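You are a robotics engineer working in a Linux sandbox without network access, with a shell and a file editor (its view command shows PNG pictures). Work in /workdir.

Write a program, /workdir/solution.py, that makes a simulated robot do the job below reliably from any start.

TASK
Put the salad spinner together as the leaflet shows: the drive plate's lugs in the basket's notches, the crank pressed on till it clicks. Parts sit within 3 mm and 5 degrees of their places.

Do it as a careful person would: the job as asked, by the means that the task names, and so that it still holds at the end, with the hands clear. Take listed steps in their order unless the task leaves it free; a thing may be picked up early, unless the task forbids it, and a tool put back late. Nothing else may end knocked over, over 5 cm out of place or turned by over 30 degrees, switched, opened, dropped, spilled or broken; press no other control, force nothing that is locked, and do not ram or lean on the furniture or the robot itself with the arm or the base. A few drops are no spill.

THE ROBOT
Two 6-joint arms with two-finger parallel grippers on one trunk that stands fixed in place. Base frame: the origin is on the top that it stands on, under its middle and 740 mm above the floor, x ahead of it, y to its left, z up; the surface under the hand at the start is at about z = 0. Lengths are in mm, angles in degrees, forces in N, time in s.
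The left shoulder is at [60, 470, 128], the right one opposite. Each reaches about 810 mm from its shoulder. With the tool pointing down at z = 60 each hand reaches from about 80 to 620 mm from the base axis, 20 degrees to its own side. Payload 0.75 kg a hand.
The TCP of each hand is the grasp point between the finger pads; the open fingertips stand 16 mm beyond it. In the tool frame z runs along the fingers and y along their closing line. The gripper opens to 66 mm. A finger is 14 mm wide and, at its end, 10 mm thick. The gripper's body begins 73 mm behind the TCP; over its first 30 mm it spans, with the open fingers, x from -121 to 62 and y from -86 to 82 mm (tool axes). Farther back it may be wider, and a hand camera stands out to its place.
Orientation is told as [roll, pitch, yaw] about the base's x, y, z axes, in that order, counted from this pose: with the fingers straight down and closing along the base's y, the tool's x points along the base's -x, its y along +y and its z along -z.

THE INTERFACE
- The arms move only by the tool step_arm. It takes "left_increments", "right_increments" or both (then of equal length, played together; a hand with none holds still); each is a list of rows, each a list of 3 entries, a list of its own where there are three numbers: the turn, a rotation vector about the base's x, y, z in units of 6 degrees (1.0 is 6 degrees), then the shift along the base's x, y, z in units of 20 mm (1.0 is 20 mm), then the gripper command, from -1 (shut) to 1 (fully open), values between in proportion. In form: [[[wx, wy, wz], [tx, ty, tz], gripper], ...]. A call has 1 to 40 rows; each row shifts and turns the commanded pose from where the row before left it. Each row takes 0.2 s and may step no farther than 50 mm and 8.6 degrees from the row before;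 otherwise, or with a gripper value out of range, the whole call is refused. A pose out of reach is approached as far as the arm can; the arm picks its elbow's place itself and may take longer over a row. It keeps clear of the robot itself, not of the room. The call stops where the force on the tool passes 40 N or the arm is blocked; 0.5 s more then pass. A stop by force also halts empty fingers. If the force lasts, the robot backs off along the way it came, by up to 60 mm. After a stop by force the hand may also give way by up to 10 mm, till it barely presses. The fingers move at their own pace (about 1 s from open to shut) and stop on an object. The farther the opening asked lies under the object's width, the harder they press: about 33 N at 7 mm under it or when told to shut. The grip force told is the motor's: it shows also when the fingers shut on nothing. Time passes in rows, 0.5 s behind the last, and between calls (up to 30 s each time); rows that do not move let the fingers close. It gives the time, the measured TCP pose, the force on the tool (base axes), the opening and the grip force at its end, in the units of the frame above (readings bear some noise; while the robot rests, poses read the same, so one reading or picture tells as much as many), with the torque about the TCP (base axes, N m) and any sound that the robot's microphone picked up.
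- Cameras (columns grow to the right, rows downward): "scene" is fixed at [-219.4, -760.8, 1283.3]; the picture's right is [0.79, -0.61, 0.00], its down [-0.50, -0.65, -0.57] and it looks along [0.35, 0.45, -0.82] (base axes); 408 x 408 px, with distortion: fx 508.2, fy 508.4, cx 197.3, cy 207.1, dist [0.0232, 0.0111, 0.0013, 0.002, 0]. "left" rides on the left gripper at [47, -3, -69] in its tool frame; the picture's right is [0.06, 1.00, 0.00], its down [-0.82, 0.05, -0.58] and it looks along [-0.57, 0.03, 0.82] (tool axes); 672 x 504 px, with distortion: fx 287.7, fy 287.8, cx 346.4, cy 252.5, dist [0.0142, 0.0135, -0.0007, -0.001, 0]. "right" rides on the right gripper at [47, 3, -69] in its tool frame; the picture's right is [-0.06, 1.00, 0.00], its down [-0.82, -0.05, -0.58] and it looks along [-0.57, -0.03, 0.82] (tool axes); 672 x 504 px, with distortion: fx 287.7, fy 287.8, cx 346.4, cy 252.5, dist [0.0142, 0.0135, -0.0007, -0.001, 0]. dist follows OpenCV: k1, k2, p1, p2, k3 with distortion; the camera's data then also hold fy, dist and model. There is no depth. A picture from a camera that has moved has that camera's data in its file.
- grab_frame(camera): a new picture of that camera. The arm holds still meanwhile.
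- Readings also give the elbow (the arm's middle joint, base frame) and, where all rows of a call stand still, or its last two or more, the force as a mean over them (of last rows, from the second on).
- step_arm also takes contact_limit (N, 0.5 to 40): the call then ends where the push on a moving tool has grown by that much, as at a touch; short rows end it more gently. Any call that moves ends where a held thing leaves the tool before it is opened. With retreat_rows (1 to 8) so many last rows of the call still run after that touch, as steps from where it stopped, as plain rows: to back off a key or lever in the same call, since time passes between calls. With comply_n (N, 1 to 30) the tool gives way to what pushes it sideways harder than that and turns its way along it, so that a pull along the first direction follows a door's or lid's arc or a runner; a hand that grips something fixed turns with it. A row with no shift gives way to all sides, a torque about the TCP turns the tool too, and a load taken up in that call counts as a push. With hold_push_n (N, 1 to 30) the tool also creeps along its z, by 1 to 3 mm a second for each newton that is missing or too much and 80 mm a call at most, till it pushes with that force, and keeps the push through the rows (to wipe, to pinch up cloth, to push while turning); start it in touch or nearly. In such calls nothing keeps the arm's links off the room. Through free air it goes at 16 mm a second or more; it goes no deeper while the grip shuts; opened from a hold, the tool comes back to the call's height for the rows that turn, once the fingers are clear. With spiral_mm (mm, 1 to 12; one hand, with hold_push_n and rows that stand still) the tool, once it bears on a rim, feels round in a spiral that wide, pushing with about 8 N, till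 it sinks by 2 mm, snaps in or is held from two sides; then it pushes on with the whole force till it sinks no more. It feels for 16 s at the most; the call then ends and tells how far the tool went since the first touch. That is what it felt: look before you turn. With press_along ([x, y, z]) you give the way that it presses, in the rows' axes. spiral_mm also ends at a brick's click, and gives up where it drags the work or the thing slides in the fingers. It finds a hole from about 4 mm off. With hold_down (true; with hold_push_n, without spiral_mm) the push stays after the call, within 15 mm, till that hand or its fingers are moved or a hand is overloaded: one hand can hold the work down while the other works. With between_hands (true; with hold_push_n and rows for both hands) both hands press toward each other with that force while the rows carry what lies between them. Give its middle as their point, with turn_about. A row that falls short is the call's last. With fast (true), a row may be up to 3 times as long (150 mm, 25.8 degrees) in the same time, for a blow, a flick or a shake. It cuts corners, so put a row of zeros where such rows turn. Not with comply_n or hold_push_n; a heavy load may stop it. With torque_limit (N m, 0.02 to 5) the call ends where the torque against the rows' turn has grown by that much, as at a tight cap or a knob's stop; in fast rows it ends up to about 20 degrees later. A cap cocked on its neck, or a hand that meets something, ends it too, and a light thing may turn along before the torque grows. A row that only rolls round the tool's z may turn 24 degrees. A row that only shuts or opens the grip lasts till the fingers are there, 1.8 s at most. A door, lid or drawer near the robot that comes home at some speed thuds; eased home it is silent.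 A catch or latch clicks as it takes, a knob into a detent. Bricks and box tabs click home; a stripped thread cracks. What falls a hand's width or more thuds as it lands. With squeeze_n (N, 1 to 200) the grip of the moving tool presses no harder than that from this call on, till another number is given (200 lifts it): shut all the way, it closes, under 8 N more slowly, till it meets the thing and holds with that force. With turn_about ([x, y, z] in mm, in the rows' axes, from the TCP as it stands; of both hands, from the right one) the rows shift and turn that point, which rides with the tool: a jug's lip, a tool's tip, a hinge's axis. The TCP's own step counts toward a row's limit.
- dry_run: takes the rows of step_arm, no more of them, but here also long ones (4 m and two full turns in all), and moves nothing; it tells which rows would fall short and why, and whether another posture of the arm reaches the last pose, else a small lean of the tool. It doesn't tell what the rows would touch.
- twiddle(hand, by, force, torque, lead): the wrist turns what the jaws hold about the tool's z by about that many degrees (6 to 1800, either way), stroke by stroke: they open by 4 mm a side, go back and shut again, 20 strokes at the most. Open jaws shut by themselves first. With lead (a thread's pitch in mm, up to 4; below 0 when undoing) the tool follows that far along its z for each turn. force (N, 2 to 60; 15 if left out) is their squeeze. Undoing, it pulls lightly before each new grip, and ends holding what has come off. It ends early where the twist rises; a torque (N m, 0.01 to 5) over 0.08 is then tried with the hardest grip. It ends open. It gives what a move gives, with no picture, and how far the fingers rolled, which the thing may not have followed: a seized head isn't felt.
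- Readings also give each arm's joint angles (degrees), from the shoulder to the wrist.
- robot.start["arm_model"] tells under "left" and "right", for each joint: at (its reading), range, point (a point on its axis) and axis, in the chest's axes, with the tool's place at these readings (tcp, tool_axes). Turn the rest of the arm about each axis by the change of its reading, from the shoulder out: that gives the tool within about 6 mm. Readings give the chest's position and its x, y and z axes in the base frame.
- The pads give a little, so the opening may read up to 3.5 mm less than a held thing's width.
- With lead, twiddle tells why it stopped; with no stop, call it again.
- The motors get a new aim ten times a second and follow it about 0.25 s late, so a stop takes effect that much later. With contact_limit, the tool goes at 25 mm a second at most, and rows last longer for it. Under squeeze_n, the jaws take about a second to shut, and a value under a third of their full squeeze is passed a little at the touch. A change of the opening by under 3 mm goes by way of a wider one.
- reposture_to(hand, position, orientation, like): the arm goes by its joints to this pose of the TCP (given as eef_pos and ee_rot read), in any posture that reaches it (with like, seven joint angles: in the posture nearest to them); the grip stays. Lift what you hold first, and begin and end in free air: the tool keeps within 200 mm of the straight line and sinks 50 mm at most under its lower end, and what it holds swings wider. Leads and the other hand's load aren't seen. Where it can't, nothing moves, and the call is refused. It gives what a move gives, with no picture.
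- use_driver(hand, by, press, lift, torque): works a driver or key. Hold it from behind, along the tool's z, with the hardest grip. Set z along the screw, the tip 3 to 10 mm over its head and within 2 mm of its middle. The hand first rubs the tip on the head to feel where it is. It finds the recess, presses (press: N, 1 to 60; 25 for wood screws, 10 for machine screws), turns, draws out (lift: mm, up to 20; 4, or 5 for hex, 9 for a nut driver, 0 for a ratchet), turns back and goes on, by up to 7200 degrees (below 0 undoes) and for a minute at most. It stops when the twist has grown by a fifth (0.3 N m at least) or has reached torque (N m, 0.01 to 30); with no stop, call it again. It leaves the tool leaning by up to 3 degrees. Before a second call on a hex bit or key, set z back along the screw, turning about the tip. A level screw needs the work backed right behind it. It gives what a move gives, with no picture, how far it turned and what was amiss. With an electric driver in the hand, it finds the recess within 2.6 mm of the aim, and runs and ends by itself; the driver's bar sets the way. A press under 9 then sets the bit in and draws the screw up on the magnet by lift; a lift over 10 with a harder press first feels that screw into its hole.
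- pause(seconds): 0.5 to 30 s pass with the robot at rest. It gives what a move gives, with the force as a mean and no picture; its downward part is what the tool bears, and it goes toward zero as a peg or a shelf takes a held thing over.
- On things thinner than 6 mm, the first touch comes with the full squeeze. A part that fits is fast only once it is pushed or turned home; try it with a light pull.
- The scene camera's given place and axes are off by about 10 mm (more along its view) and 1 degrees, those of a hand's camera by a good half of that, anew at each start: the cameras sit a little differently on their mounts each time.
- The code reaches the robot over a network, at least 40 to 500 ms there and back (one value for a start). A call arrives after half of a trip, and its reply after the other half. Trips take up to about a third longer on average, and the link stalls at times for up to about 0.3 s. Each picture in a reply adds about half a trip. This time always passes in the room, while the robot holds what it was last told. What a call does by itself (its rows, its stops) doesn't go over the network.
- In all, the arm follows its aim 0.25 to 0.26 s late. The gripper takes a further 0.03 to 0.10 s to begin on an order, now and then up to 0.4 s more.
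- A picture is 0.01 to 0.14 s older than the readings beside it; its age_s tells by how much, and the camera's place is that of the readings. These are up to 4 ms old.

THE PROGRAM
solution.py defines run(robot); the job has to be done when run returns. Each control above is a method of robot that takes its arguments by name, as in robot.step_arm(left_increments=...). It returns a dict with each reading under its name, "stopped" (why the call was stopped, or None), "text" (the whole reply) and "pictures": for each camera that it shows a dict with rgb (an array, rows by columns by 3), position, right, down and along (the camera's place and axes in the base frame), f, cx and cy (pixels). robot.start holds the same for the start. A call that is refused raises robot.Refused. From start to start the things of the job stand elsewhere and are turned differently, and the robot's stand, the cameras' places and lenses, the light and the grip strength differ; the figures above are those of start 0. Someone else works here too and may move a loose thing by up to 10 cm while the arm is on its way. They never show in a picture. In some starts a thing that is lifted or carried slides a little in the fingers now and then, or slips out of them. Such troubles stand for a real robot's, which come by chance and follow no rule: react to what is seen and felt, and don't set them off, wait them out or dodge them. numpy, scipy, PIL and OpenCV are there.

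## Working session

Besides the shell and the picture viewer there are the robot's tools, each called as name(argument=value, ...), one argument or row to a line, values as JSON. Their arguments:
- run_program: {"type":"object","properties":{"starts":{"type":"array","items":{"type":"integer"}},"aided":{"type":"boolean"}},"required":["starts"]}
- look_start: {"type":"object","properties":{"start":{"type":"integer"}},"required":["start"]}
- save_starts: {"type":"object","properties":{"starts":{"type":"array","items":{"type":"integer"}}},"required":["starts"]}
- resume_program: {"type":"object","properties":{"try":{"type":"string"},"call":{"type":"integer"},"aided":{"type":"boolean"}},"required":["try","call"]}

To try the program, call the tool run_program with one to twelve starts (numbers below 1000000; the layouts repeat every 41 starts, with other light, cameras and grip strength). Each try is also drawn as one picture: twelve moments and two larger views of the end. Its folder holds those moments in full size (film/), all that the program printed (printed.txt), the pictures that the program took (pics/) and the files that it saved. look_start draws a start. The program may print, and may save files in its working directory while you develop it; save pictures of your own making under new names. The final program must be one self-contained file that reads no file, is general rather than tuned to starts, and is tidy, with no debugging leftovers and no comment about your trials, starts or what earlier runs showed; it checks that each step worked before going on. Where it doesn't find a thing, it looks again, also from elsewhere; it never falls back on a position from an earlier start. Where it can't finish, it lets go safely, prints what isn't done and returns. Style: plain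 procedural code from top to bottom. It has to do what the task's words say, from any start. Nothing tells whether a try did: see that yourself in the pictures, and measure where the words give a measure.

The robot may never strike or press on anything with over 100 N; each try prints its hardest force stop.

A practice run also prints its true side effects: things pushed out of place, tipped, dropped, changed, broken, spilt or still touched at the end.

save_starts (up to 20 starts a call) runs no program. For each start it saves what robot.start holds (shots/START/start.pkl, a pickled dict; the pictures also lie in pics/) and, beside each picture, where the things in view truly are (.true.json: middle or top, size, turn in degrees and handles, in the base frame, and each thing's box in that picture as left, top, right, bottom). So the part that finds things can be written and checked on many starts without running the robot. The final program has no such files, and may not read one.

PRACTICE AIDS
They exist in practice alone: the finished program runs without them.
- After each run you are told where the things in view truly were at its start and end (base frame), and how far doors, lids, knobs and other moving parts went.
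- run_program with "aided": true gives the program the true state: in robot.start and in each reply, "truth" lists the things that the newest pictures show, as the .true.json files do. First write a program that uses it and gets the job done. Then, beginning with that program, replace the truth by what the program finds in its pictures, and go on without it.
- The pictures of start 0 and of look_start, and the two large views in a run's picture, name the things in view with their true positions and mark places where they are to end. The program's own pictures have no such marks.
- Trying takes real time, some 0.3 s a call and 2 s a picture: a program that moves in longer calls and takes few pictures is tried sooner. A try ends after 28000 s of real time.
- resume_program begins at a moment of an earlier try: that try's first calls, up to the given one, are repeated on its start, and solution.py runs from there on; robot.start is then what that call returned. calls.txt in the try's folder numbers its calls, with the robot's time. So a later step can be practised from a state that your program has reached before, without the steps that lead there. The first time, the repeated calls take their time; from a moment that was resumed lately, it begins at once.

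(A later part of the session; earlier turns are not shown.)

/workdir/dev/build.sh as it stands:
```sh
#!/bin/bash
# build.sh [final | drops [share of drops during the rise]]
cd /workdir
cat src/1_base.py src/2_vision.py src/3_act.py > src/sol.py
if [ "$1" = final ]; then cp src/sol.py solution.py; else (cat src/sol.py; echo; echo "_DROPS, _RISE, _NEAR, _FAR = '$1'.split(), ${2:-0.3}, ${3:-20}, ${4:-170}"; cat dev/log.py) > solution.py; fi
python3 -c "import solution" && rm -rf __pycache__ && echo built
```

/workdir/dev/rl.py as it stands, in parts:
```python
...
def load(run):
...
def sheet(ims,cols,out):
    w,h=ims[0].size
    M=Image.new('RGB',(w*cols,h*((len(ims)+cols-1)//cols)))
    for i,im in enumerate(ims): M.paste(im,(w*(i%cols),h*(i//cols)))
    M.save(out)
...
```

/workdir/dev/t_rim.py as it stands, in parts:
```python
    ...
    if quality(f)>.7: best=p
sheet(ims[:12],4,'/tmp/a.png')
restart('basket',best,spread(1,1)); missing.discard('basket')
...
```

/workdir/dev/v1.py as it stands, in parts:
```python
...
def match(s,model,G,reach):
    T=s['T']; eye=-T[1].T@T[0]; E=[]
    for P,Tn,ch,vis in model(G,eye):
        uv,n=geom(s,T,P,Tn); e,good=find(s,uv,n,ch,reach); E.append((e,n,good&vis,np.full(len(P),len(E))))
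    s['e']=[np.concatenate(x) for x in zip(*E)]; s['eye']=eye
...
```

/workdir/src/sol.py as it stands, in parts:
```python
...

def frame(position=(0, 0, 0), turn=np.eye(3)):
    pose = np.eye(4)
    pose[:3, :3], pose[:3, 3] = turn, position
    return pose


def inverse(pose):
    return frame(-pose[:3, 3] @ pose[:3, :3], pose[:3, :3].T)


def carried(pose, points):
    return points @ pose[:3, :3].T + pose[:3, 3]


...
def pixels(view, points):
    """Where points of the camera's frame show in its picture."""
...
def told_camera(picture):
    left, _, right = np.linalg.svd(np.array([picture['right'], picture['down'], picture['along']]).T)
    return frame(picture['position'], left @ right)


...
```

run_program(
  starts=[40,4133,4134,4135,4137,4138,4139,5023,5026,5042],
)

```text
start 40: the program ran to its end; ended at 395 s after 152 calls; force stops 0; side effects: none; picture: runs/035_start40/film.png
truly, at the start (base frame, mm): spinner bowl middle [262.0, -36.0, 43.0], turned -88.0 degrees; spinner basket middle [193.0, 195.0, 52.0], turned 105.0 degrees; drive plate middle [288.0, -236.0, 31.0], turned -106.0 degrees; spinner lid middle [268.0, -472.0, 29.0], turned -55.0 degrees; spinner crank middle [254.0, 332.0, 27.0], turned 89.0 degrees; salad spinner leaflet middle [548.0, -19.0, 133.0], turned -87.0 degrees; blue cutting board middle [262.0, -347.0, 4.0], turned -90.0 degrees; cream cutting board middle [260.0, 230.0, 4.0], turned -90.0 degrees
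truly, at the end (base frame, mm): spinner bowl middle [262.0, -36.0, 43.0], turned -88.0 degrees; spinner basket middle [262.0, -37.0, 51.0], turned 141.0 degrees; spinner lid middle [264.0, -36.0, 99.0], turned -48.0 degrees; spinner crank middle [236.0, -39.0, 140.0], turned 96.0 degrees; blue cutting board middle [262.0, -347.0, 4.0], turned -90.0 degrees; cream cutting board middle [260.0, 230.0, 4.0], turned -90.0 degrees; grater housing middle [320.0, -660.0, 76.0], turned -90.0 degrees; grater crank middle [206.0, -645.0, 12.0], turned 162.0 degrees
The basket is in place.
The plate is in place.
The lid is in place.
The crank is in place.
The salad spinner is put together.

start 4133: the program ran to its end; ended at 294 s after 166 calls; force stops 0; side effects: none; picture: runs/035_start4133/film.png
truly, at the start (base frame, mm): spinner bowl middle [300.0, 10.0, 43.0], turned -90.0 degrees; spinner basket middle [291.0, 215.0, 52.0], turned 9.0 degrees; drive plate middle [305.0, -189.0, 31.0], turned -104.0 degrees; spinner lid middle [257.0, -395.0, 29.0], turned -96.0 degrees; spinner crank middle [301.0, 395.0, 27.0], turned 84.0 degrees; blue cutting board middle [307.0, -300.0, 4.0], turned -94.0 degrees; cream cutting board middle [333.0, 279.0, 4.0], turned -91.0 degrees; salad spinner leaflet middle [591.0, -7.0, 133.0], turned -97.0 degrees
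truly, at the end (base frame, mm): spinner bowl middle [300.0, 10.0, 43.0], turned -90.0 degrees; spinner basket middle [300.0, 10.0, 51.0], turned 18.0 degrees; spinner lid middle [300.0, 9.0, 99.0], turned -101.0 degrees; spinner crank middle [275.0, 21.0, 140.0], turned 65.0 degrees; blue cutting board middle [307.0, -300.0, 4.0], turned -94.0 degrees; cream cutting board middle [333.0, 279.0, 4.0], turned -91.0 degrees; grater housing middle [370.0, -610.0, 76.0], turned -90.0 degrees; grater crank middle [256.0, -595.0, 12.0], turned 162.0 degrees
The basket is in place.
The plate is in place.
The lid is in place.
The crank is in place.
The salad spinner is put together.

start 4134: the program ran to its end; ended at 321 s after 162 calls; force stops 0; side effects: none; picture: runs/035_start4134/film.png
truly, at the start (base frame, mm): spinner bowl middle [300.0, 110.0, 43.0], turned -90.0 degrees; spinner basket middle [315.0, 335.0, 52.0], turned -14.0 degrees; drive plate middle [254.0, -94.0, 31.0], turned -104.0 degrees; spinner lid middle [249.0, -297.0, 29.0], turned -94.0 degrees; spinner crank middle [208.0, 494.0, 27.0], turned 147.0 degrees; grater housing middle [370.0, -510.0, 76.0], turned -90.0 degrees; cheese grater leaflet middle [594.0, -640.0, 133.0], turned -90.0 degrees; cheddar cube middle [360.0, -755.0, 24.0], turned -82.0 degrees; cream cutting board middle [305.0, 377.0, 4.0], turned -89.0 degrees; small cheese slab middle [360.0, -755.0, 3.0], turned -90.0 degrees; blue cutting board middle [256.0, -204.0, 4.0], turned -94.0 degrees; salad spinner leaflet middle [559.0, 184.0, 133.0], turned -86.0 degrees
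truly, at the end (base frame, mm): spinner bowl middle [304.0, 114.0, 43.0], turned -87.0 degrees; spinner basket middle [304.0, 114.0, 51.0], turned -8.0 degrees; spinner lid middle [304.0, 113.0, 99.0], turned -41.0 degrees; spinner crank middle [277.0, 118.0, 140.0], turned 78.0 degrees; grater housing middle [370.0, -510.0, 76.0], turned -90.0 degrees; cream cutting board middle [305.0, 377.0, 4.0], turned -89.0 degrees; grater crank middle [256.0, -495.0, 12.0], turned 162.0 degrees; blue cutting board middle [256.0, -204.0, 4.0], turned -94.0 degrees; salad spinner leaflet middle [559.0, 184.0, 133.0], turned -86.0 degrees; cheese grater leaflet middle [594.0, -640.0, 133.0], turned -90.0 degrees; cheddar cube middle [360.0, -755.0, 24.0], turned -82.0 degrees; small cheese slab middle [360.0, -755.0, 3.0], turned -90.0 degrees
The basket is in place.
The plate is in place.
The lid is in place.
The crank is in place.
The salad spinner is put together.

start 4135: the program ran to its end; ended at 389 s after 184 calls; force stops 0; side effects: none; picture: runs/035_start4135/film.png
truly, at the start (base frame, mm): spinner bowl middle [250.0, 60.0, 43.0], turned -90.0 degrees; spinner basket middle [220.0, 272.0, 52.0], turned -147.0 degrees; drive plate middle [215.0, -154.0, 31.0], turned 169.0 degrees; spinner lid middle [234.0, -380.0, 29.0], turned -13.0 degrees; spinner crank middle [243.0, 459.0, 27.0], turned 54.0 degrees; grater housing middle [320.0, -560.0, 76.0], turned -90.0 degrees; salad spinner leaflet middle [503.0, 148.0, 133.0], turned -91.0 degrees; cream cutting board middle [248.0, 329.0, 4.0], turned -95.0 degrees; cheese grater leaflet middle [544.0, -690.0, 133.0], turned -90.0 degrees; grater crank middle [206.0, -545.0, 12.0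], turned 162.0 degrees; blue cutting board middle [276.0, -242.0, 4.0], turned -91.0 degrees; cheddar cube middle [310.0, -805.0, 24.0], turned -82.0 degrees
truly, at the end (base frame, mm): spinner bowl middle [250.0, 60.0, 43.0], turned -90.0 degrees; spinner basket middle [250.0, 60.0, 51.0], turned -152.0 degrees; spinner lid middle [249.0, 61.0, 99.0], turned -6.0 degrees; spinner crank middle [226.0, 76.0, 140.0], turned 59.0 degrees; grater housing middle [320.0, -560.0, 76.0], turned -90.0 degrees; cream cutting board middle [248.0, 329.0, 4.0], turned -95.0 degrees; grater crank middle [206.0, -545.0, 12.0], turned 162.0 degrees; blue cutting board middle [276.0, -241.0, 4.0], turned -91.0 degrees; salad spinner leaflet middle [503.0, 148.0, 133.0], turned -91.0 degrees; cheese grater leaflet middle [544.0, -690.0, 133.0], turned -90.0 degrees
The basket is in place.
The plate is in place.
The lid is in place.
The crank is in place.
The salad spinner is put together.

start 4137: the program ran to its end; ended at 386 s after 171 calls; force stops 0; side effects: none; picture: runs/035_start4137/film.png
truly, at the start (base frame, mm): spinner bowl middle [285.0, 59.0, 43.0], turned -90.0 degrees; spinner basket middle [250.0, 256.0, 52.0], turned 89.0 degrees; drive plate middle [258.0, -178.0, 31.0], turned -88.0 degrees; spinner lid middle [310.0, -403.0, 27.0], turned 90.0 degrees; spinner crank middle [298.0, 419.0, 27.0], turned 103.0 degrees; blue cutting board middle [260.0, -245.0, 4.0], turned -90.0 degrees; salad spinner leaflet middle [556.0, 22.0, 133.0], turned -77.0 degrees; cream cutting board middle [272.0, 337.0, 4.0], turned -84.0 degrees
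truly, at the end (base frame, mm): spinner bowl middle [285.0, 59.0, 43.0], turned -90.0 degrees; spinner basket middle [285.0, 59.0, 51.0], turned 94.0 degrees; spinner lid middle [284.0, 59.0, 99.0], turned 95.0 degrees; spinner crank middle [261.0, 71.0, 140.0], turned 64.0 degrees; grater housing middle [320.0, -560.0, 76.0], turned -90.0 degrees; cream cutting board middle [272.0, 337.0, 4.0], turned -84.0 degrees; grater crank middle [206.0, -545.0, 12.0], turned 162.0 degrees; blue cutting board middle [260.0, -245.0, 4.0], turned -90.0 degrees; cheese grater leaflet middle [544.0, -690.0, 133.0], turned -90.0 degrees
The basket is in place.
The plate is in place.
The lid is in place.
The crank is in place.
The salad spinner is put together.

start 4138: the program ran to its end; ended at 361 s after 162 calls; force stops 0; side effects: none; picture: runs/035_start4138/film.png
truly, at the start (base frame, mm): spinner bowl middle [310.0, 66.0, 43.0], turned -92.0 degrees; spinner basket middle [250.0, 275.0, 52.0], turned -90.0 degrees; drive plate middle [289.0, -133.0, 31.0], turned -100.0 degrees; spinner lid middle [260.0, -370.0, 29.0], turned 123.0 degrees; spinner crank middle [269.0, 526.0, 19.0], turned -84.0 degrees; blue cutting board middle [299.0, -243.0, 4.0], turned -90.0 degrees; cream cutting board middle [318.0, 326.0, 4.0], turned -89.0 degrees; salad spinner leaflet middle [595.0, -13.0, 133.0], turned -90.0 degrees
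truly, at the end (base frame, mm): spinner bowl middle [310.0, 66.0, 43.0], turned -92.0 degrees; spinner basket middle [310.0, 66.0, 51.0], turned -90.0 degrees; spinner lid middle [310.0, 66.0, 99.0], turned 128.0 degrees; spinner crank middle [336.0, 57.0, 140.0], turned -108.0 degrees; grater housing middle [370.0, -560.0, 76.0], turned -90.0 degrees; cream cutting board middle [318.0, 326.0, 4.0], turned -89.0 degrees; grater crank middle [256.0, -545.0, 12.0], turned 162.0 degrees; blue cutting board middle [299.0, -243.0, 4.0], turned -90.0 degrees
The basket is in place.
The plate is in place.
The lid is in place.
The crank is in place.
The salad spinner is put together.

start 4139: the program ran to its end; ended at 340 s after 170 calls; force stops 0; side effects: none; picture: runs/035_start4139/film.png
truly, at the start (base frame, mm): spinner bowl middle [325.0, 14.0, 43.0], turned -89.0 degrees; spinner basket middle [250.0, 296.0, 52.0], turned 71.0 degrees; drive plate middle [228.0, -175.0, 31.0], turned 95.0 degrees; spinner lid middle [279.0, -395.0, 29.0], turned -102.0 degrees; spinner crank middle [385.0, 379.0, 27.0], turned -115.0 degrees; salad spinner leaflet middle [584.0, -16.0, 133.0], turned -95.0 degrees; cream cutting board middle [289.0, 310.0, 4.0], turned -107.0 degrees; blue cutting board middle [299.0, -304.0, 4.0], turned -102.0 degrees
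truly, at the end (base frame, mm): spinner bowl middle [325.0, 14.0, 43.0], turned -89.0 degrees; spinner basket middle [325.0, 15.0, 51.0], turned 75.0 degrees; spinner lid middle [324.0, 14.0, 99.0], turned -98.0 degrees; spinner crank middle [348.0, 1.0, 140.0], turned -119.0 degrees; blue cutting board middle [299.0, -304.0, 4.0], turned -102.0 degrees; cream cutting board middle [289.0, 310.0, 4.0], turned -107.0 degrees; grater housing middle [370.0, -610.0, 76.0], turned -90.0 degrees; grater crank middle [256.0, -595.0, 12.0], turned 162.0 degrees
The basket is in place.
The plate is in place.
The lid is in place.
The crank is in place.
The salad spinner is put together.

start 5023: the program ran to its end; ended at 373 s after 172 calls; force stops 0; side effects: none; picture: runs/035_start5023/film.png
truly, at the start (base frame, mm): spinner bowl middle [290.0, 222.0, 43.0], turned -91.0 degrees; spinner basket middle [256.0, 403.0, 52.0], turned -92.0 degrees; drive plate middle [291.0, 23.0, 31.0], turned -97.0 degrees; spinner lid middle [226.0, -225.0, 27.0], turned 66.0 degrees; spinner crank middle [391.0, 419.0, 27.0], turned -47.0 degrees; grater housing middle [370.0, -410.0, 76.0], turned -90.0 degrees; cheese grater leaflet middle [594.0, -540.0, 133.0], turned -90.0 degrees; grater crank middle [256.0, -395.0, 12.0], turned 162.0 degrees; cheddar cube middle [360.0, -655.0, 24.0], turned -82.0 degrees; small cheese slab middle [360.0, -655.0, 3.0], turned -90.0 degrees; cream cutting board middle [310.0, 480.0, 4.0], turned -90.0 degrees; salad spinner leaflet middle [609.0, 233.0, 133.0], turned -101.0 degrees; blue cutting board middle [306.0, -86.0, 4.0], turned -87.0 degrees
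truly, at the end (base frame, mm): spinner bowl middle [290.0, 222.0, 43.0], turned -91.0 degrees; spinner basket middle [290.0, 222.0, 51.0], turned -90.0 degrees; spinner lid middle [289.0, 222.0, 99.0], turned 66.0 degrees; spinner crank middle [315.0, 229.0, 140.0], turned -76.0 degrees; grater housing middle [370.0, -410.0, 76.0], turned -90.0 degrees; grater crank middle [256.0, -395.0, 12.0], turned 162.0 degrees; cream cutting board middle [310.0, 480.0, 4.0], turned -90.0 degrees; cheddar cube middle [360.0, -655.0, 24.0], turned -82.0 degrees; cheese grater leaflet middle [594.0, -540.0, 133.0], turned -90.0 degrees; grating drum middle [250.0, -680.0, 36.0], turned 0.0 degrees; small cheese slab middle [360.0, -655.0, 3.0], turned -90.0 degrees; salad spinner leaflet middle [609.0, 233.0, 133.0], turned -101.0 degrees; drum rest middle [250.0, -690.0, 12.0], turned -90.0 degrees; blue cutting board middle [306.0, -86.0, 4.0], turned -87.0 degrees
The basket is in place.
The plate is in place.
The lid is in place.
The crank is in place.
The salad spinner is put together.

start 5026: the program ran to its end; ended at 560 s after 199 calls; force stops 0; side effects: none; picture: runs/035_start5026/film.png
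truly, at the start (base frame, mm): spinner bowl middle [235.0, 63.0, 43.0], turned -85.0 degrees; spinner basket middle [153.0, 260.0, 51.0], turned -88.0 degrees; drive plate middle [268.0, -139.0, 31.0], turned -103.0 degrees; spinner lid middle [283.0, -383.0, 29.0], turned 72.0 degrees; spinner crank middle [189.0, 402.0, 27.0], turned -168.0 degrees; salad spinner leaflet middle [528.0, 77.0, 133.0], turned -85.0 degrees; cream cutting board middle [261.0, 331.0, 4.0], turned -88.0 degrees; blue cutting board middle [273.0, -249.0, 4.0], turned -93.0 degrees
truly, at the end (base frame, mm): spinner bowl middle [235.0, 64.0, 43.0], turned -85.0 degrees; spinner basket middle [235.0, 64.0, 51.0], turned -87.0 degrees; spinner lid middle [234.0, 62.0, 99.0], turned 80.0 degrees; spinner crank middle [236.0, 36.0, 140.0], turned -176.0 degrees; grater housing middle [320.0, -560.0, 76.0], turned -90.0 degrees; cream cutting board middle [260.0, 331.0, 4.0], turned -88.0 degrees; grater crank middle [206.0, -545.0, 12.0], turned 162.0 degrees; blue cutting board middle [273.0, -249.0, 4.0], turned -93.0 degrees; cheese grater leaflet middle [544.0, -690.0, 133.0], turned -90.0 degrees; salad spinner leaflet middle [528.0, 77.0, 133.0], turned -85.0 degrees
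The basket is in place.
The plate is in place.
The lid is in place.
The crank is in place.
The salad spinner is put together.

start 5042: the program ran to its end; ended at 390 s after 162 calls; force stops 0; side effects: none; picture: runs/035_start5042/film.png
truly, at the start (base frame, mm): spinner bowl middle [262.0, -36.0, 43.0], turned -88.0 degrees; spinner basket middle [193.0, 195.0, 52.0], turned 105.0 degrees; drive plate middle [288.0, -236.0, 31.0], turned -106.0 degrees; spinner lid middle [268.0, -472.0, 29.0], turned -55.0 degrees; spinner crank middle [254.0, 332.0, 27.0], turned 89.0 degrees; salad spinner leaflet middle [548.0, -19.0, 133.0], turned -87.0 degrees; blue cutting board middle [262.0, -347.0, 4.0], turned -90.0 degrees; cream cutting board middle [260.0, 230.0, 4.0], turned -90.0 degrees
truly, at the end (base frame, mm): spinner bowl middle [262.0, -36.0, 43.0], turned -88.0 degrees; spinner basket middle [262.0, -35.0, 51.0], turned 138.0 degrees; spinner lid middle [263.0, -34.0, 99.0], turned -58.0 degrees; spinner crank middle [243.0, -52.0, 140.0], turned 134.0 degrees; blue cutting board middle [262.0, -347.0, 4.0], turned -90.0 degrees; cream cutting board middle [260.0, 230.0, 4.0], turned -90.0 degrees; grater housing middle [320.0, -660.0, 76.0], turned -90.0 degrees; grater crank middle [206.0, -645.0, 12.0], turned 162.0 degrees
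The basket is in place.
The plate is in place.
The lid is in place.
The crank is in place.
The salad spinner is put together.
```

```bash
cd /workdir; cat > dev/ends.txt <<'E'
1025 288 -39 289 -39 289 -39 311 -54 -122
1029 284 5 285 6 286 5 305 -13 -131
1033 335 -1 335 -2 334 -1 320 22 32
1037 316 11 315 11 315 11 301 34 31
1041 287 6 287 6 287 6 263 18 62
1045 303 19 303 18 303 18 289 41 32
1049 235 64 236 63 235 63 234 36 178
1053 273 11 273 10 273 10 296 -5 -123
1057 330 6 330 6 330 5 353 -8 -119
1061 288 20 289 21 288 19 284 46 11
2051 274 23 274 22 274 24 299 36 -62
2052 302 27 302 27 301 26 281 45 47
2053 279 8 280 8 280 9 260 27 48
2055 298 110 298 110 297 109 324 104 -102
2056 302 115 302 114 301 114 315 90 -151
2057 325 26 325 26 323 26 300 11 123
2059 333 39 333 39 333 37 347 15 -147
2060 252 5 252 5 253 4 228 16 65
2061 274 106 274 106 273 105 297 92 -119
2063 287 -38 288 -38 287 -39 264 -52 118
2064 300 10 300 10 300 12 324 -2 -120
2065 328 7 328 7 327 7 316 -18 157
3092 292 8 292 9 292 9 279 33 32
3093 310 65 310 65 308 66 328 47 -135
3094 307 12 308 12 307 13 289 33 44
3096 290 221 290 222 290 223 317 230 -75
3097 250 -40 250 -40 250 -41 238 -66 153
3098 237 113 236 113 236 114 260 102 -115
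3100 315 14 315 15 316 14 337 -3 -131
3101 250 60 249 59 249 59 241 33 166
3102 345 76 346 76 346 77 361 54 -148
3104 306 35 306 35 306 36 333 36 -87
3105 304 11 303 10 303 9 293 34 23
3106 313 5 313 5 312 6 301 -19 155
40 262 -36 262 -37 264 -36 236 -39 96
4133 300 10 300 10 300 9 275 21 65
4134 304 114 304 114 304 113 277 118 78
4135 250 60 250 60 249 61 226 76 59
4137 285 59 285 59 284 59 261 71 64
4138 310 66 310 66 310 66 336 57 -108
4139 325 14 325 15 324 14 348 1 -119
5023 290 222 290 222 289 222 315 229 -76
5026 235 64 235 64 234 62 236 36 -176
5042 262 -36 262 -35 263 -34 243 -52 134
E
cat > dev/ends.py <<'E'
import numpy as np,sys
np.set_printoptions(precision=1,suppress=True,linewidth=200)
A=np.loadtxt(sys.argv[1] if len(sys.argv)>1 else '/workdir/dev/ends.txt'); b,k,l,c=A[:,1:3],A[:,3:5],A[:,5:7],A[:,7:9]
a=np.radians(A[:,9]+90); d=np.c_[np.cos(a),np.sin(a)]
print('arm offset fit',((c-k)*d).sum(1).mean())
h=c-27.5*d; n=lambda v:np.linalg.norm(v,axis=1)
for t,v in (('basket-bowl',k-b),('lid-bowl',l-b),('hub-bowl',h-b),('hub-lid',h-l),('hub-basket',h-k)):
    o=np.argsort(-n(v))[:6]; print(t,'rms %.2f'%np.sqrt((n(v)**2).mean()),'mean',v.mean(0),[(int(A[i,0]),round(float(n(v)[i]),1)) for i in o])
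E
python3 dev/ends.py; ls shots | head -3; python3 -c "
import json,glob
f=sorted(glob.glob('shots/*/pics/*scene*.true.json')+glob.glob('shots/*/*scene*.true.json'))[0]; j=json.load(open(f)); print(f)
for t in (j if isinstance(j,list) else j.get('things',j)):
    if 'spinner' in str(t) or 'plate' in str(t): print(json.dumps(t)[:420])
"
```

```text
arm offset fit 27.195693279826568
basket-bowl rms 0.80 mean [ 0.1 -0. ] [(1029, 1.4), (1049, 1.4), (1061, 1.4), (3101, 1.4), (3105, 1.4), (1037, 1.0)]
lid-bowl rms 1.41 mean [-0.2 -0.1] [(3093, 2.2), (5026, 2.2), (5042, 2.2), (3105, 2.2), (3096, 2.0), (1029, 2.0)]
hub-bowl rms 1.50 mean [-0.1 -0. ] [(5042, 3.2), (3101, 2.4), (3105, 2.3), (3092, 2.3), (3093, 2.0), (3098, 2.0)]
hub-lid rms 0.95 mean [0.1 0.1] [(1029, 1.8), (4137, 1.7), (3092, 1.7), (3104, 1.5), (3101, 1.5), (2059, 1.4)]
hub-basket rms 1.31 mean [-0.2  0. ] [(5042, 2.2), (3093, 2.0), (1061, 2.0), (2057, 1.9), (4135, 1.9), (2064, 1.8)]
0
1
10
shots/0/pics/000_scene.true.json
{"name": "spinner bowl", "centre": [288.0, -39.0, 43.0], "size": [172.0, 172.0, 85.0], "yaw": -89.0, "tilt": 0, "foot_top_z": [0.0, 85.0], "box": [154, 168, 206, 227]}
{"name": "spinner basket", "centre": [252.0, 243.0, 52.0], "size": [152.0, 152.0, 88.0], "yaw": -60.0, "tilt": 0, "foot_top_z": [8.0, 96.0], "box": [94, 121, 143, 171]}
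{"name": "drive plate", "centre": [282.0, -231.0, 31.0], "size": [153.0, 153.0, 46.0], "yaw": -99.0, "tilt": 0, "foot_top_z": [8.0, 54.0], "box": [234, 237, 250, 272]}
{"name": "spinner lid", "centre": [319.0, -464.0, 29.0], "size": [182.0, 182.0, 42.0], "yaw": -46.0, "tilt": 0, "foot_top_z": [8.0, 50.0], "box": [256, 270, 325, 335]}
{"name": "spinner crank", "centre": [268.0, 441.0, 19.0], "size": [24.0, 79.0, 38.0], "yaw": -118.0, "tilt": 0, "foot_top_z": [0.0, 38.0], "box": [82, 111, 106, 125]}
{"name": "salad spinner leaflet", "centre": [597.0, -97.0, 133.0], "size": [420.0, 193.0, 265.0], "yaw": -90.0, "tilt": 0, "foot_top_z": [0.0, 265.0], "box": [221, 63, 354, 229]}
```

View /workdir/runs/035_start4134/film.png

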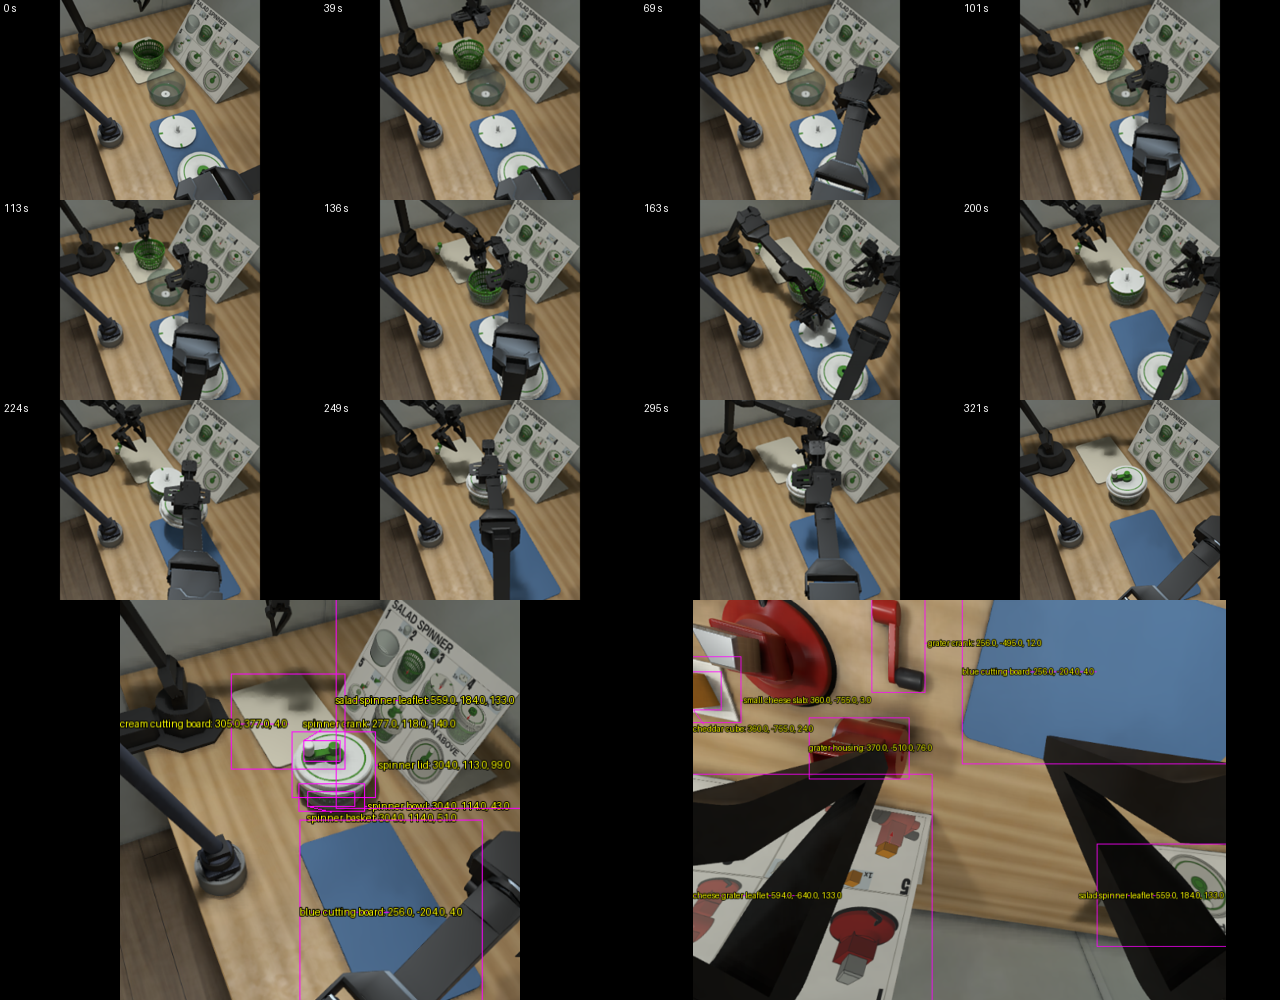

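```bash
cd /workdir; cp solution.py dev/solution_44of44.py; cp -r src dev/src_v6; dev/build.sh
```

```text
built
```

run_program(
  starts=[5042,4134],
  aided=true,
)

```text
start 5042: the program ran to its end; ended at 340 s after 156 calls; force stops 0; side effects: none; picture: runs/036_start5042/film.png
truly, at the start (base frame, mm): spinner bowl middle [262.0, -36.0, 43.0], turned -88.0 degrees; spinner basket middle [193.0, 195.0, 52.0], turned 105.0 degrees; drive plate middle [288.0, -236.0, 31.0], turned -106.0 degrees; spinner lid middle [268.0, -472.0, 29.0], turned -55.0 degrees; spinner crank middle [254.0, 332.0, 27.0], turned 89.0 degrees; salad spinner leaflet middle [548.0, -19.0, 133.0], turned -87.0 degrees; blue cutting board middle [262.0, -347.0, 4.0], turned -90.0 degrees; cream cutting board middle [260.0, 230.0, 4.0], turned -90.0 degrees
truly, at the end (base frame, mm): spinner bowl middle [262.0, -36.0, 43.0], turned -88.0 degrees; spinner basket middle [262.0, -35.0, 51.0], turned 135.0 degrees; spinner lid middle [262.0, -35.0, 99.0], turned -65.0 degrees; spinner crank middle [235.0, -34.0, 140.0], turned 86.0 degrees; blue cutting board middle [262.0, -347.0, 4.0], turned -90.0 degrees; cream cutting board middle [260.0, 230.0, 4.0], turned -90.0 degrees; grater housing middle [320.0, -660.0, 76.0], turned -90.0 degrees; grater crank middle [206.0, -645.0, 12.0], turned 162.0 degrees
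The basket is in place.
The plate is in place.
The lid is in place.
The crank is in place.
The salad spinner is put together.

start 4134: the program ran to its end; ended at 311 s after 159 calls; force stops 0; side effects: none; picture: runs/036_start4134/film.png
truly, at the start (base frame, mm): spinner bowl middle [300.0, 110.0, 43.0], turned -90.0 degrees; spinner basket middle [315.0, 335.0, 52.0], turned -14.0 degrees; drive plate middle [254.0, -94.0, 31.0], turned -104.0 degrees; spinner lid middle [249.0, -297.0, 29.0], turned -94.0 degrees; spinner crank middle [208.0, 494.0, 27.0], turned 147.0 degrees; grater housing middle [370.0, -510.0, 76.0], turned -90.0 degrees; cheese grater leaflet middle [594.0, -640.0, 133.0], turned -90.0 degrees; cheddar cube middle [360.0, -755.0, 24.0], turned -82.0 degrees; cream cutting board middle [305.0, 377.0, 4.0], turned -89.0 degrees; small cheese slab middle [360.0, -755.0, 3.0], turned -90.0 degrees; blue cutting board middle [256.0, -204.0, 4.0], turned -94.0 degrees; salad spinner leaflet middle [559.0, 184.0, 133.0], turned -86.0 degrees
truly, at the end (base frame, mm): spinner bowl middle [300.0, 110.0, 43.0], turned -90.0 degrees; spinner basket middle [299.0, 109.0, 51.0], turned -14.0 degrees; spinner lid middle [298.0, 109.0, 99.0], turned -45.0 degrees; spinner crank middle [271.0, 108.0, 140.0], turned 92.0 degrees; grater housing middle [370.0, -510.0, 76.0], turned -90.0 degrees; cream cutting board middle [305.0, 377.0, 4.0], turned -89.0 degrees; grater crank middle [256.0, -495.0, 12.0], turned 162.0 degrees; blue cutting board middle [256.0, -204.0, 4.0], turned -94.0 degrees; salad spinner leaflet middle [559.0, 184.0, 133.0], turned -86.0 degrees; cheese grater leaflet middle [594.0, -640.0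, 133.0], turned -90.0 degrees; cheddar cube middle [360.0, -755.0, 24.0], turned -82.0 degrees; small cheese slab middle [360.0, -755.0, 3.0], turned -90.0 degrees
The basket is in place.
The plate is in place.
The lid is in place.
The crank is in place.
The salad spinner is put together.
```

```bash
cd /workdir; cp dev/solution_44of44.py solution.py; cat > dev/hist.py <<'E'
# when the true places of the seated parts changed, relative to the bowl
import sys,glob,re,pickle,numpy as np
for d in sorted(sum([glob.glob(f'/workdir/runs/{a}*') for a in sys.argv[1:]],[])):
    calls=pickle.load(open(d+'/calls.pkl','rb'))[0]; L=open(d+'/log.txt').read().splitlines()
    marks={}
    for l in L:
        m=re.match(r' *(\d+) +[\d.]+ +(lower \w+|press|release \w+|pick \w+)',l)
        if m: marks[int(m[1])]=marks.get(int(m[1]),'')+' '+m[2]
    T={}; last=None; print(d.split('/')[-1]); pend=''
    for i,(k,kw,rep) in enumerate(calls):
        for t in rep.get('truth') or []:
            n=t['name'].split()[-1]
            if 'grater' in t['name'] or n not in('bowl','basket','plate','lid','crank'): continue
            c=np.array(t['centre'][:2]); a=np.radians(t['yaw']+90)
            T[n]=(c-(n=='crank')*27.5*np.array([np.cos(a),np.sin(a)]),t['foot_top_z'][0])
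        b=T['bowl'][0]
        s='bowl %d,%d '%tuple(b)+' '.join('%s %.0f,%.0f z%d'%(n[0],*(T[n][0]-b),T[n][1]) for n in('basket','plate','lid','crank') if n in T and np.hypot(*(T[n][0]-b))<8 and T[n][1]<dict(basket=40,plate=105,lid=125,crank=145)[n])
        if s!=last: print('  ',i,pend,'|',s); pend=''
        last=s; pend+=marks.get(i,'')
E
python3 dev/hist.py 036
```

```text
036_start4134
   0  | bowl 300,110 
   41  pick basket pick basket | bowl 300,110 b -2,0 z27
   42  | bowl 300,110 b 2,-2 z26
   43  | bowl 300,110 b 1,0 z26
   46  | bowl 300,110 b -1,3 z24
   47  | bowl 300,110 b 1,0 z26
   50  lower basket | bowl 300,110 b -1,2 z12
   52  release basket | bowl 300,110 b 0,0 z7
   81  pick plate | bowl 300,110 b 0,0 z7 p 1,1 z102
   82  | bowl 300,110 b 0,0 z7 p 0,0 z98
   84  | bowl 300,110 b 0,0 z7 p 0,0 z97
   85  lower plate | bowl 300,110 b 0,0 z7 p 0,-1 z90
   87  release plate | bowl 300,110 b 0,0 z7 p -1,-1 z90
   114  pick lid | bowl 300,110 b 0,0 z7 p -1,-1 z90 l -2,-1 z118
   115  | bowl 300,110 b 0,0 z7 p -1,-1 z90 l -1,0 z121
   118  lower lid | bowl 300,110 b 0,0 z7 p -1,-1 z90 l -3,0 z90
   119  | bowl 300,110 b 0,0 z7 p -1,-1 z90 l -2,-1 z78
   120  release lid | bowl 300,110 b 0,0 z7 p -1,-1 z90 l -1,-1 z78
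   146  pick crank | bowl 300,110 b 0,0 z7 p -1,-1 z90 l -1,-1 z78 c -2,-2 z141
   149  | bowl 300,110 b 0,0 z7 p -1,-1 z90 l -1,-1 z78 c -2,-1 z141
   150  | bowl 300,110 b -1,0 z6 p -2,-1 z89 l -1,-1 z78 c -4,-1 z129
   151  | bowl 300,110 b -1,0 z7 p -2,-1 z90 l -2,-1 z78 c -2,-0 z120
   152  release crank | bowl 300,110 b -1,0 z7 p -2,-1 z90 l -2,-1 z78 c -2,-0 z121
   153  | bowl 300,110 b -1,-1 z7 p -2,-1 z90 l -2,-1 z78 c -2,-1 z121
036_start5042
   0  | bowl 262,-36 
   34  pick basket | bowl 262,-36 b 0,4 z32
   35  | bowl 262,-36 b -1,1 z29
   36  | bowl 262,-36 b 1,-1 z25
   39  | bowl 262,-36 b 0,1 z23
   40  | bowl 262,-36 b -1,1 z23
   41  | bowl 262,-36 b -2,1 z25
   44  | bowl 262,-36 b 1,1 z26
   47  lower basket | bowl 262,-36 b 0,0 z15
   48  release basket | bowl 262,-36 b 1,1 z15
   49  | bowl 262,-36 b -1,0 z7
   73  pick plate | bowl 262,-36 b -1,0 z7 p 1,1 z101
   74  | bowl 262,-36 b -1,0 z7 p -1,-2 z98
   75  | bowl 262,-36 b -1,0 z7 p -1,0 z98
   76  | bowl 262,-36 b -1,0 z7 p 0,0 z98
   78  lower plate | bowl 262,-36 b 0,1 z7 p 0,1 z90
   103  release plate pick lid | bowl 262,-36 b 0,1 z7 p 0,1 z90 l 2,3 z122
   104  | bowl 262,-36 b 0,1 z7 p 0,1 z90 l -1,2 z116
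   105  | bowl 262,-36 b 0,1 z7 p 0,1 z90 l 1,1 z118
   106  | bowl 262,-36 b 0,1 z7 p 0,1 z90 l 1,1 z119
   108  | bowl 262,-36 b 0,1 z7 p 0,1 z90 l 1,3 z117
   109  | bowl 262,-36 b 0,1 z7 p 0,1 z90 l 0,1 z121
   110  | bowl 262,-36 b 0,1 z7 p 0,1 z90 l 1,3 z120
   113  lower lid | bowl 262,-36 b 0,1 z7 p 0,1 z90 l 1,1 z96
   114  | bowl 262,-36 b 0,1 z7 p 0,1 z90 l 0,1 z78
   141  release lid pick crank | bowl 262,-36 b 0,1 z7 p 0,1 z90 l 0,1 z78 c 0,2 z139
   142  | bowl 262,-36 b 0,1 z7 p 0,1 z90 l 0,1 z78 c -1,4 z138
   143  | bowl 262,-36 b 0,1 z7 p 0,1 z90 l 0,1 z78 c 0,1 z139
   147  | bowl 262,-36 b 0,1 z7 p 1,1 z90 l 0,1 z78 c 1,1 z125
   148  | bowl 262,-36 b 0,1 z7 p 1,1 z90 l 0,1 z78 c 0,1 z120
   149  release crank | bowl 262,-36 b 0,1 z7 p 1,1 z90 l 0,1 z78 c 1,1 z121
   150  | bowl 262,-36 b 0,1 z7 p 0,0 z90 l 0,1 z78 c 0,0 z121
```

```bash
cd /workdir; cmp solution.py dev/solution_44of44.py && echo final; python3 - <<'E'
import sys,glob,json,os; sys.path.insert(0,'dev'); sys.path.insert(0,'src')
from rl import *
from sol import *
d='runs/035_start4134/pics'; G={}
for f in sorted(glob.glob(d+'/*t.png')):
    j=json.load(open(f[:-4]+'.json')); h=f.split('_')[-1][:-4]
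    g=G.setdefault(h,[])
    if g and np.linalg.norm(np.subtract(g[-1][0][1]['position'],j['position']))<1.5: g[-1].append((f,j))
    else: g.append([(f,j)])
ims=[]
for g in sorted([g for h in G for g in G[h] if len(g)>=4],key=lambda g:g[0][0]):
    print([os.path.basename(f) for f,_ in g])
    j=g[0][1]; c=pixels(j,carried(inverse(told_camera(j)),np.array([[300,110,60.]])))[0]
    for f,_ in (g[0],g[-2],g[-1]):
        im=Image.open(f).convert('RGB').crop((int(c[0]-150),int(c[1]-110),int(c[0]+150),int(c[1]+130))).resize((450,360),Image.BICUBIC).rotate(180)
        dr=ImageDraw.Draw(im); dr.text((3,3),os.path.basename(f),fill=(255,0,0))
        for x in range(0,450,50):
            for y in range(0,360,50): dr.ellipse((x-1,y-1,x+1,y+1),fill=(255,0,255))
        ims.append(im)
sheet(ims,3,'/tmp/a.png')
E
```

```text
final
['037_right.png', '041_right.png', '042_right.png', '045_right.png', '046_right.png', '052_right.png', '059_right.png']
['099_left.png', '114_left.png', '119_left.png', '120_left.png', '123_left.png', '124_left.png']
['161_right.png', '165_right.png', '166_right.png', '170_right.png', '171_right.png', '175_right.png', '176_right.png']
```

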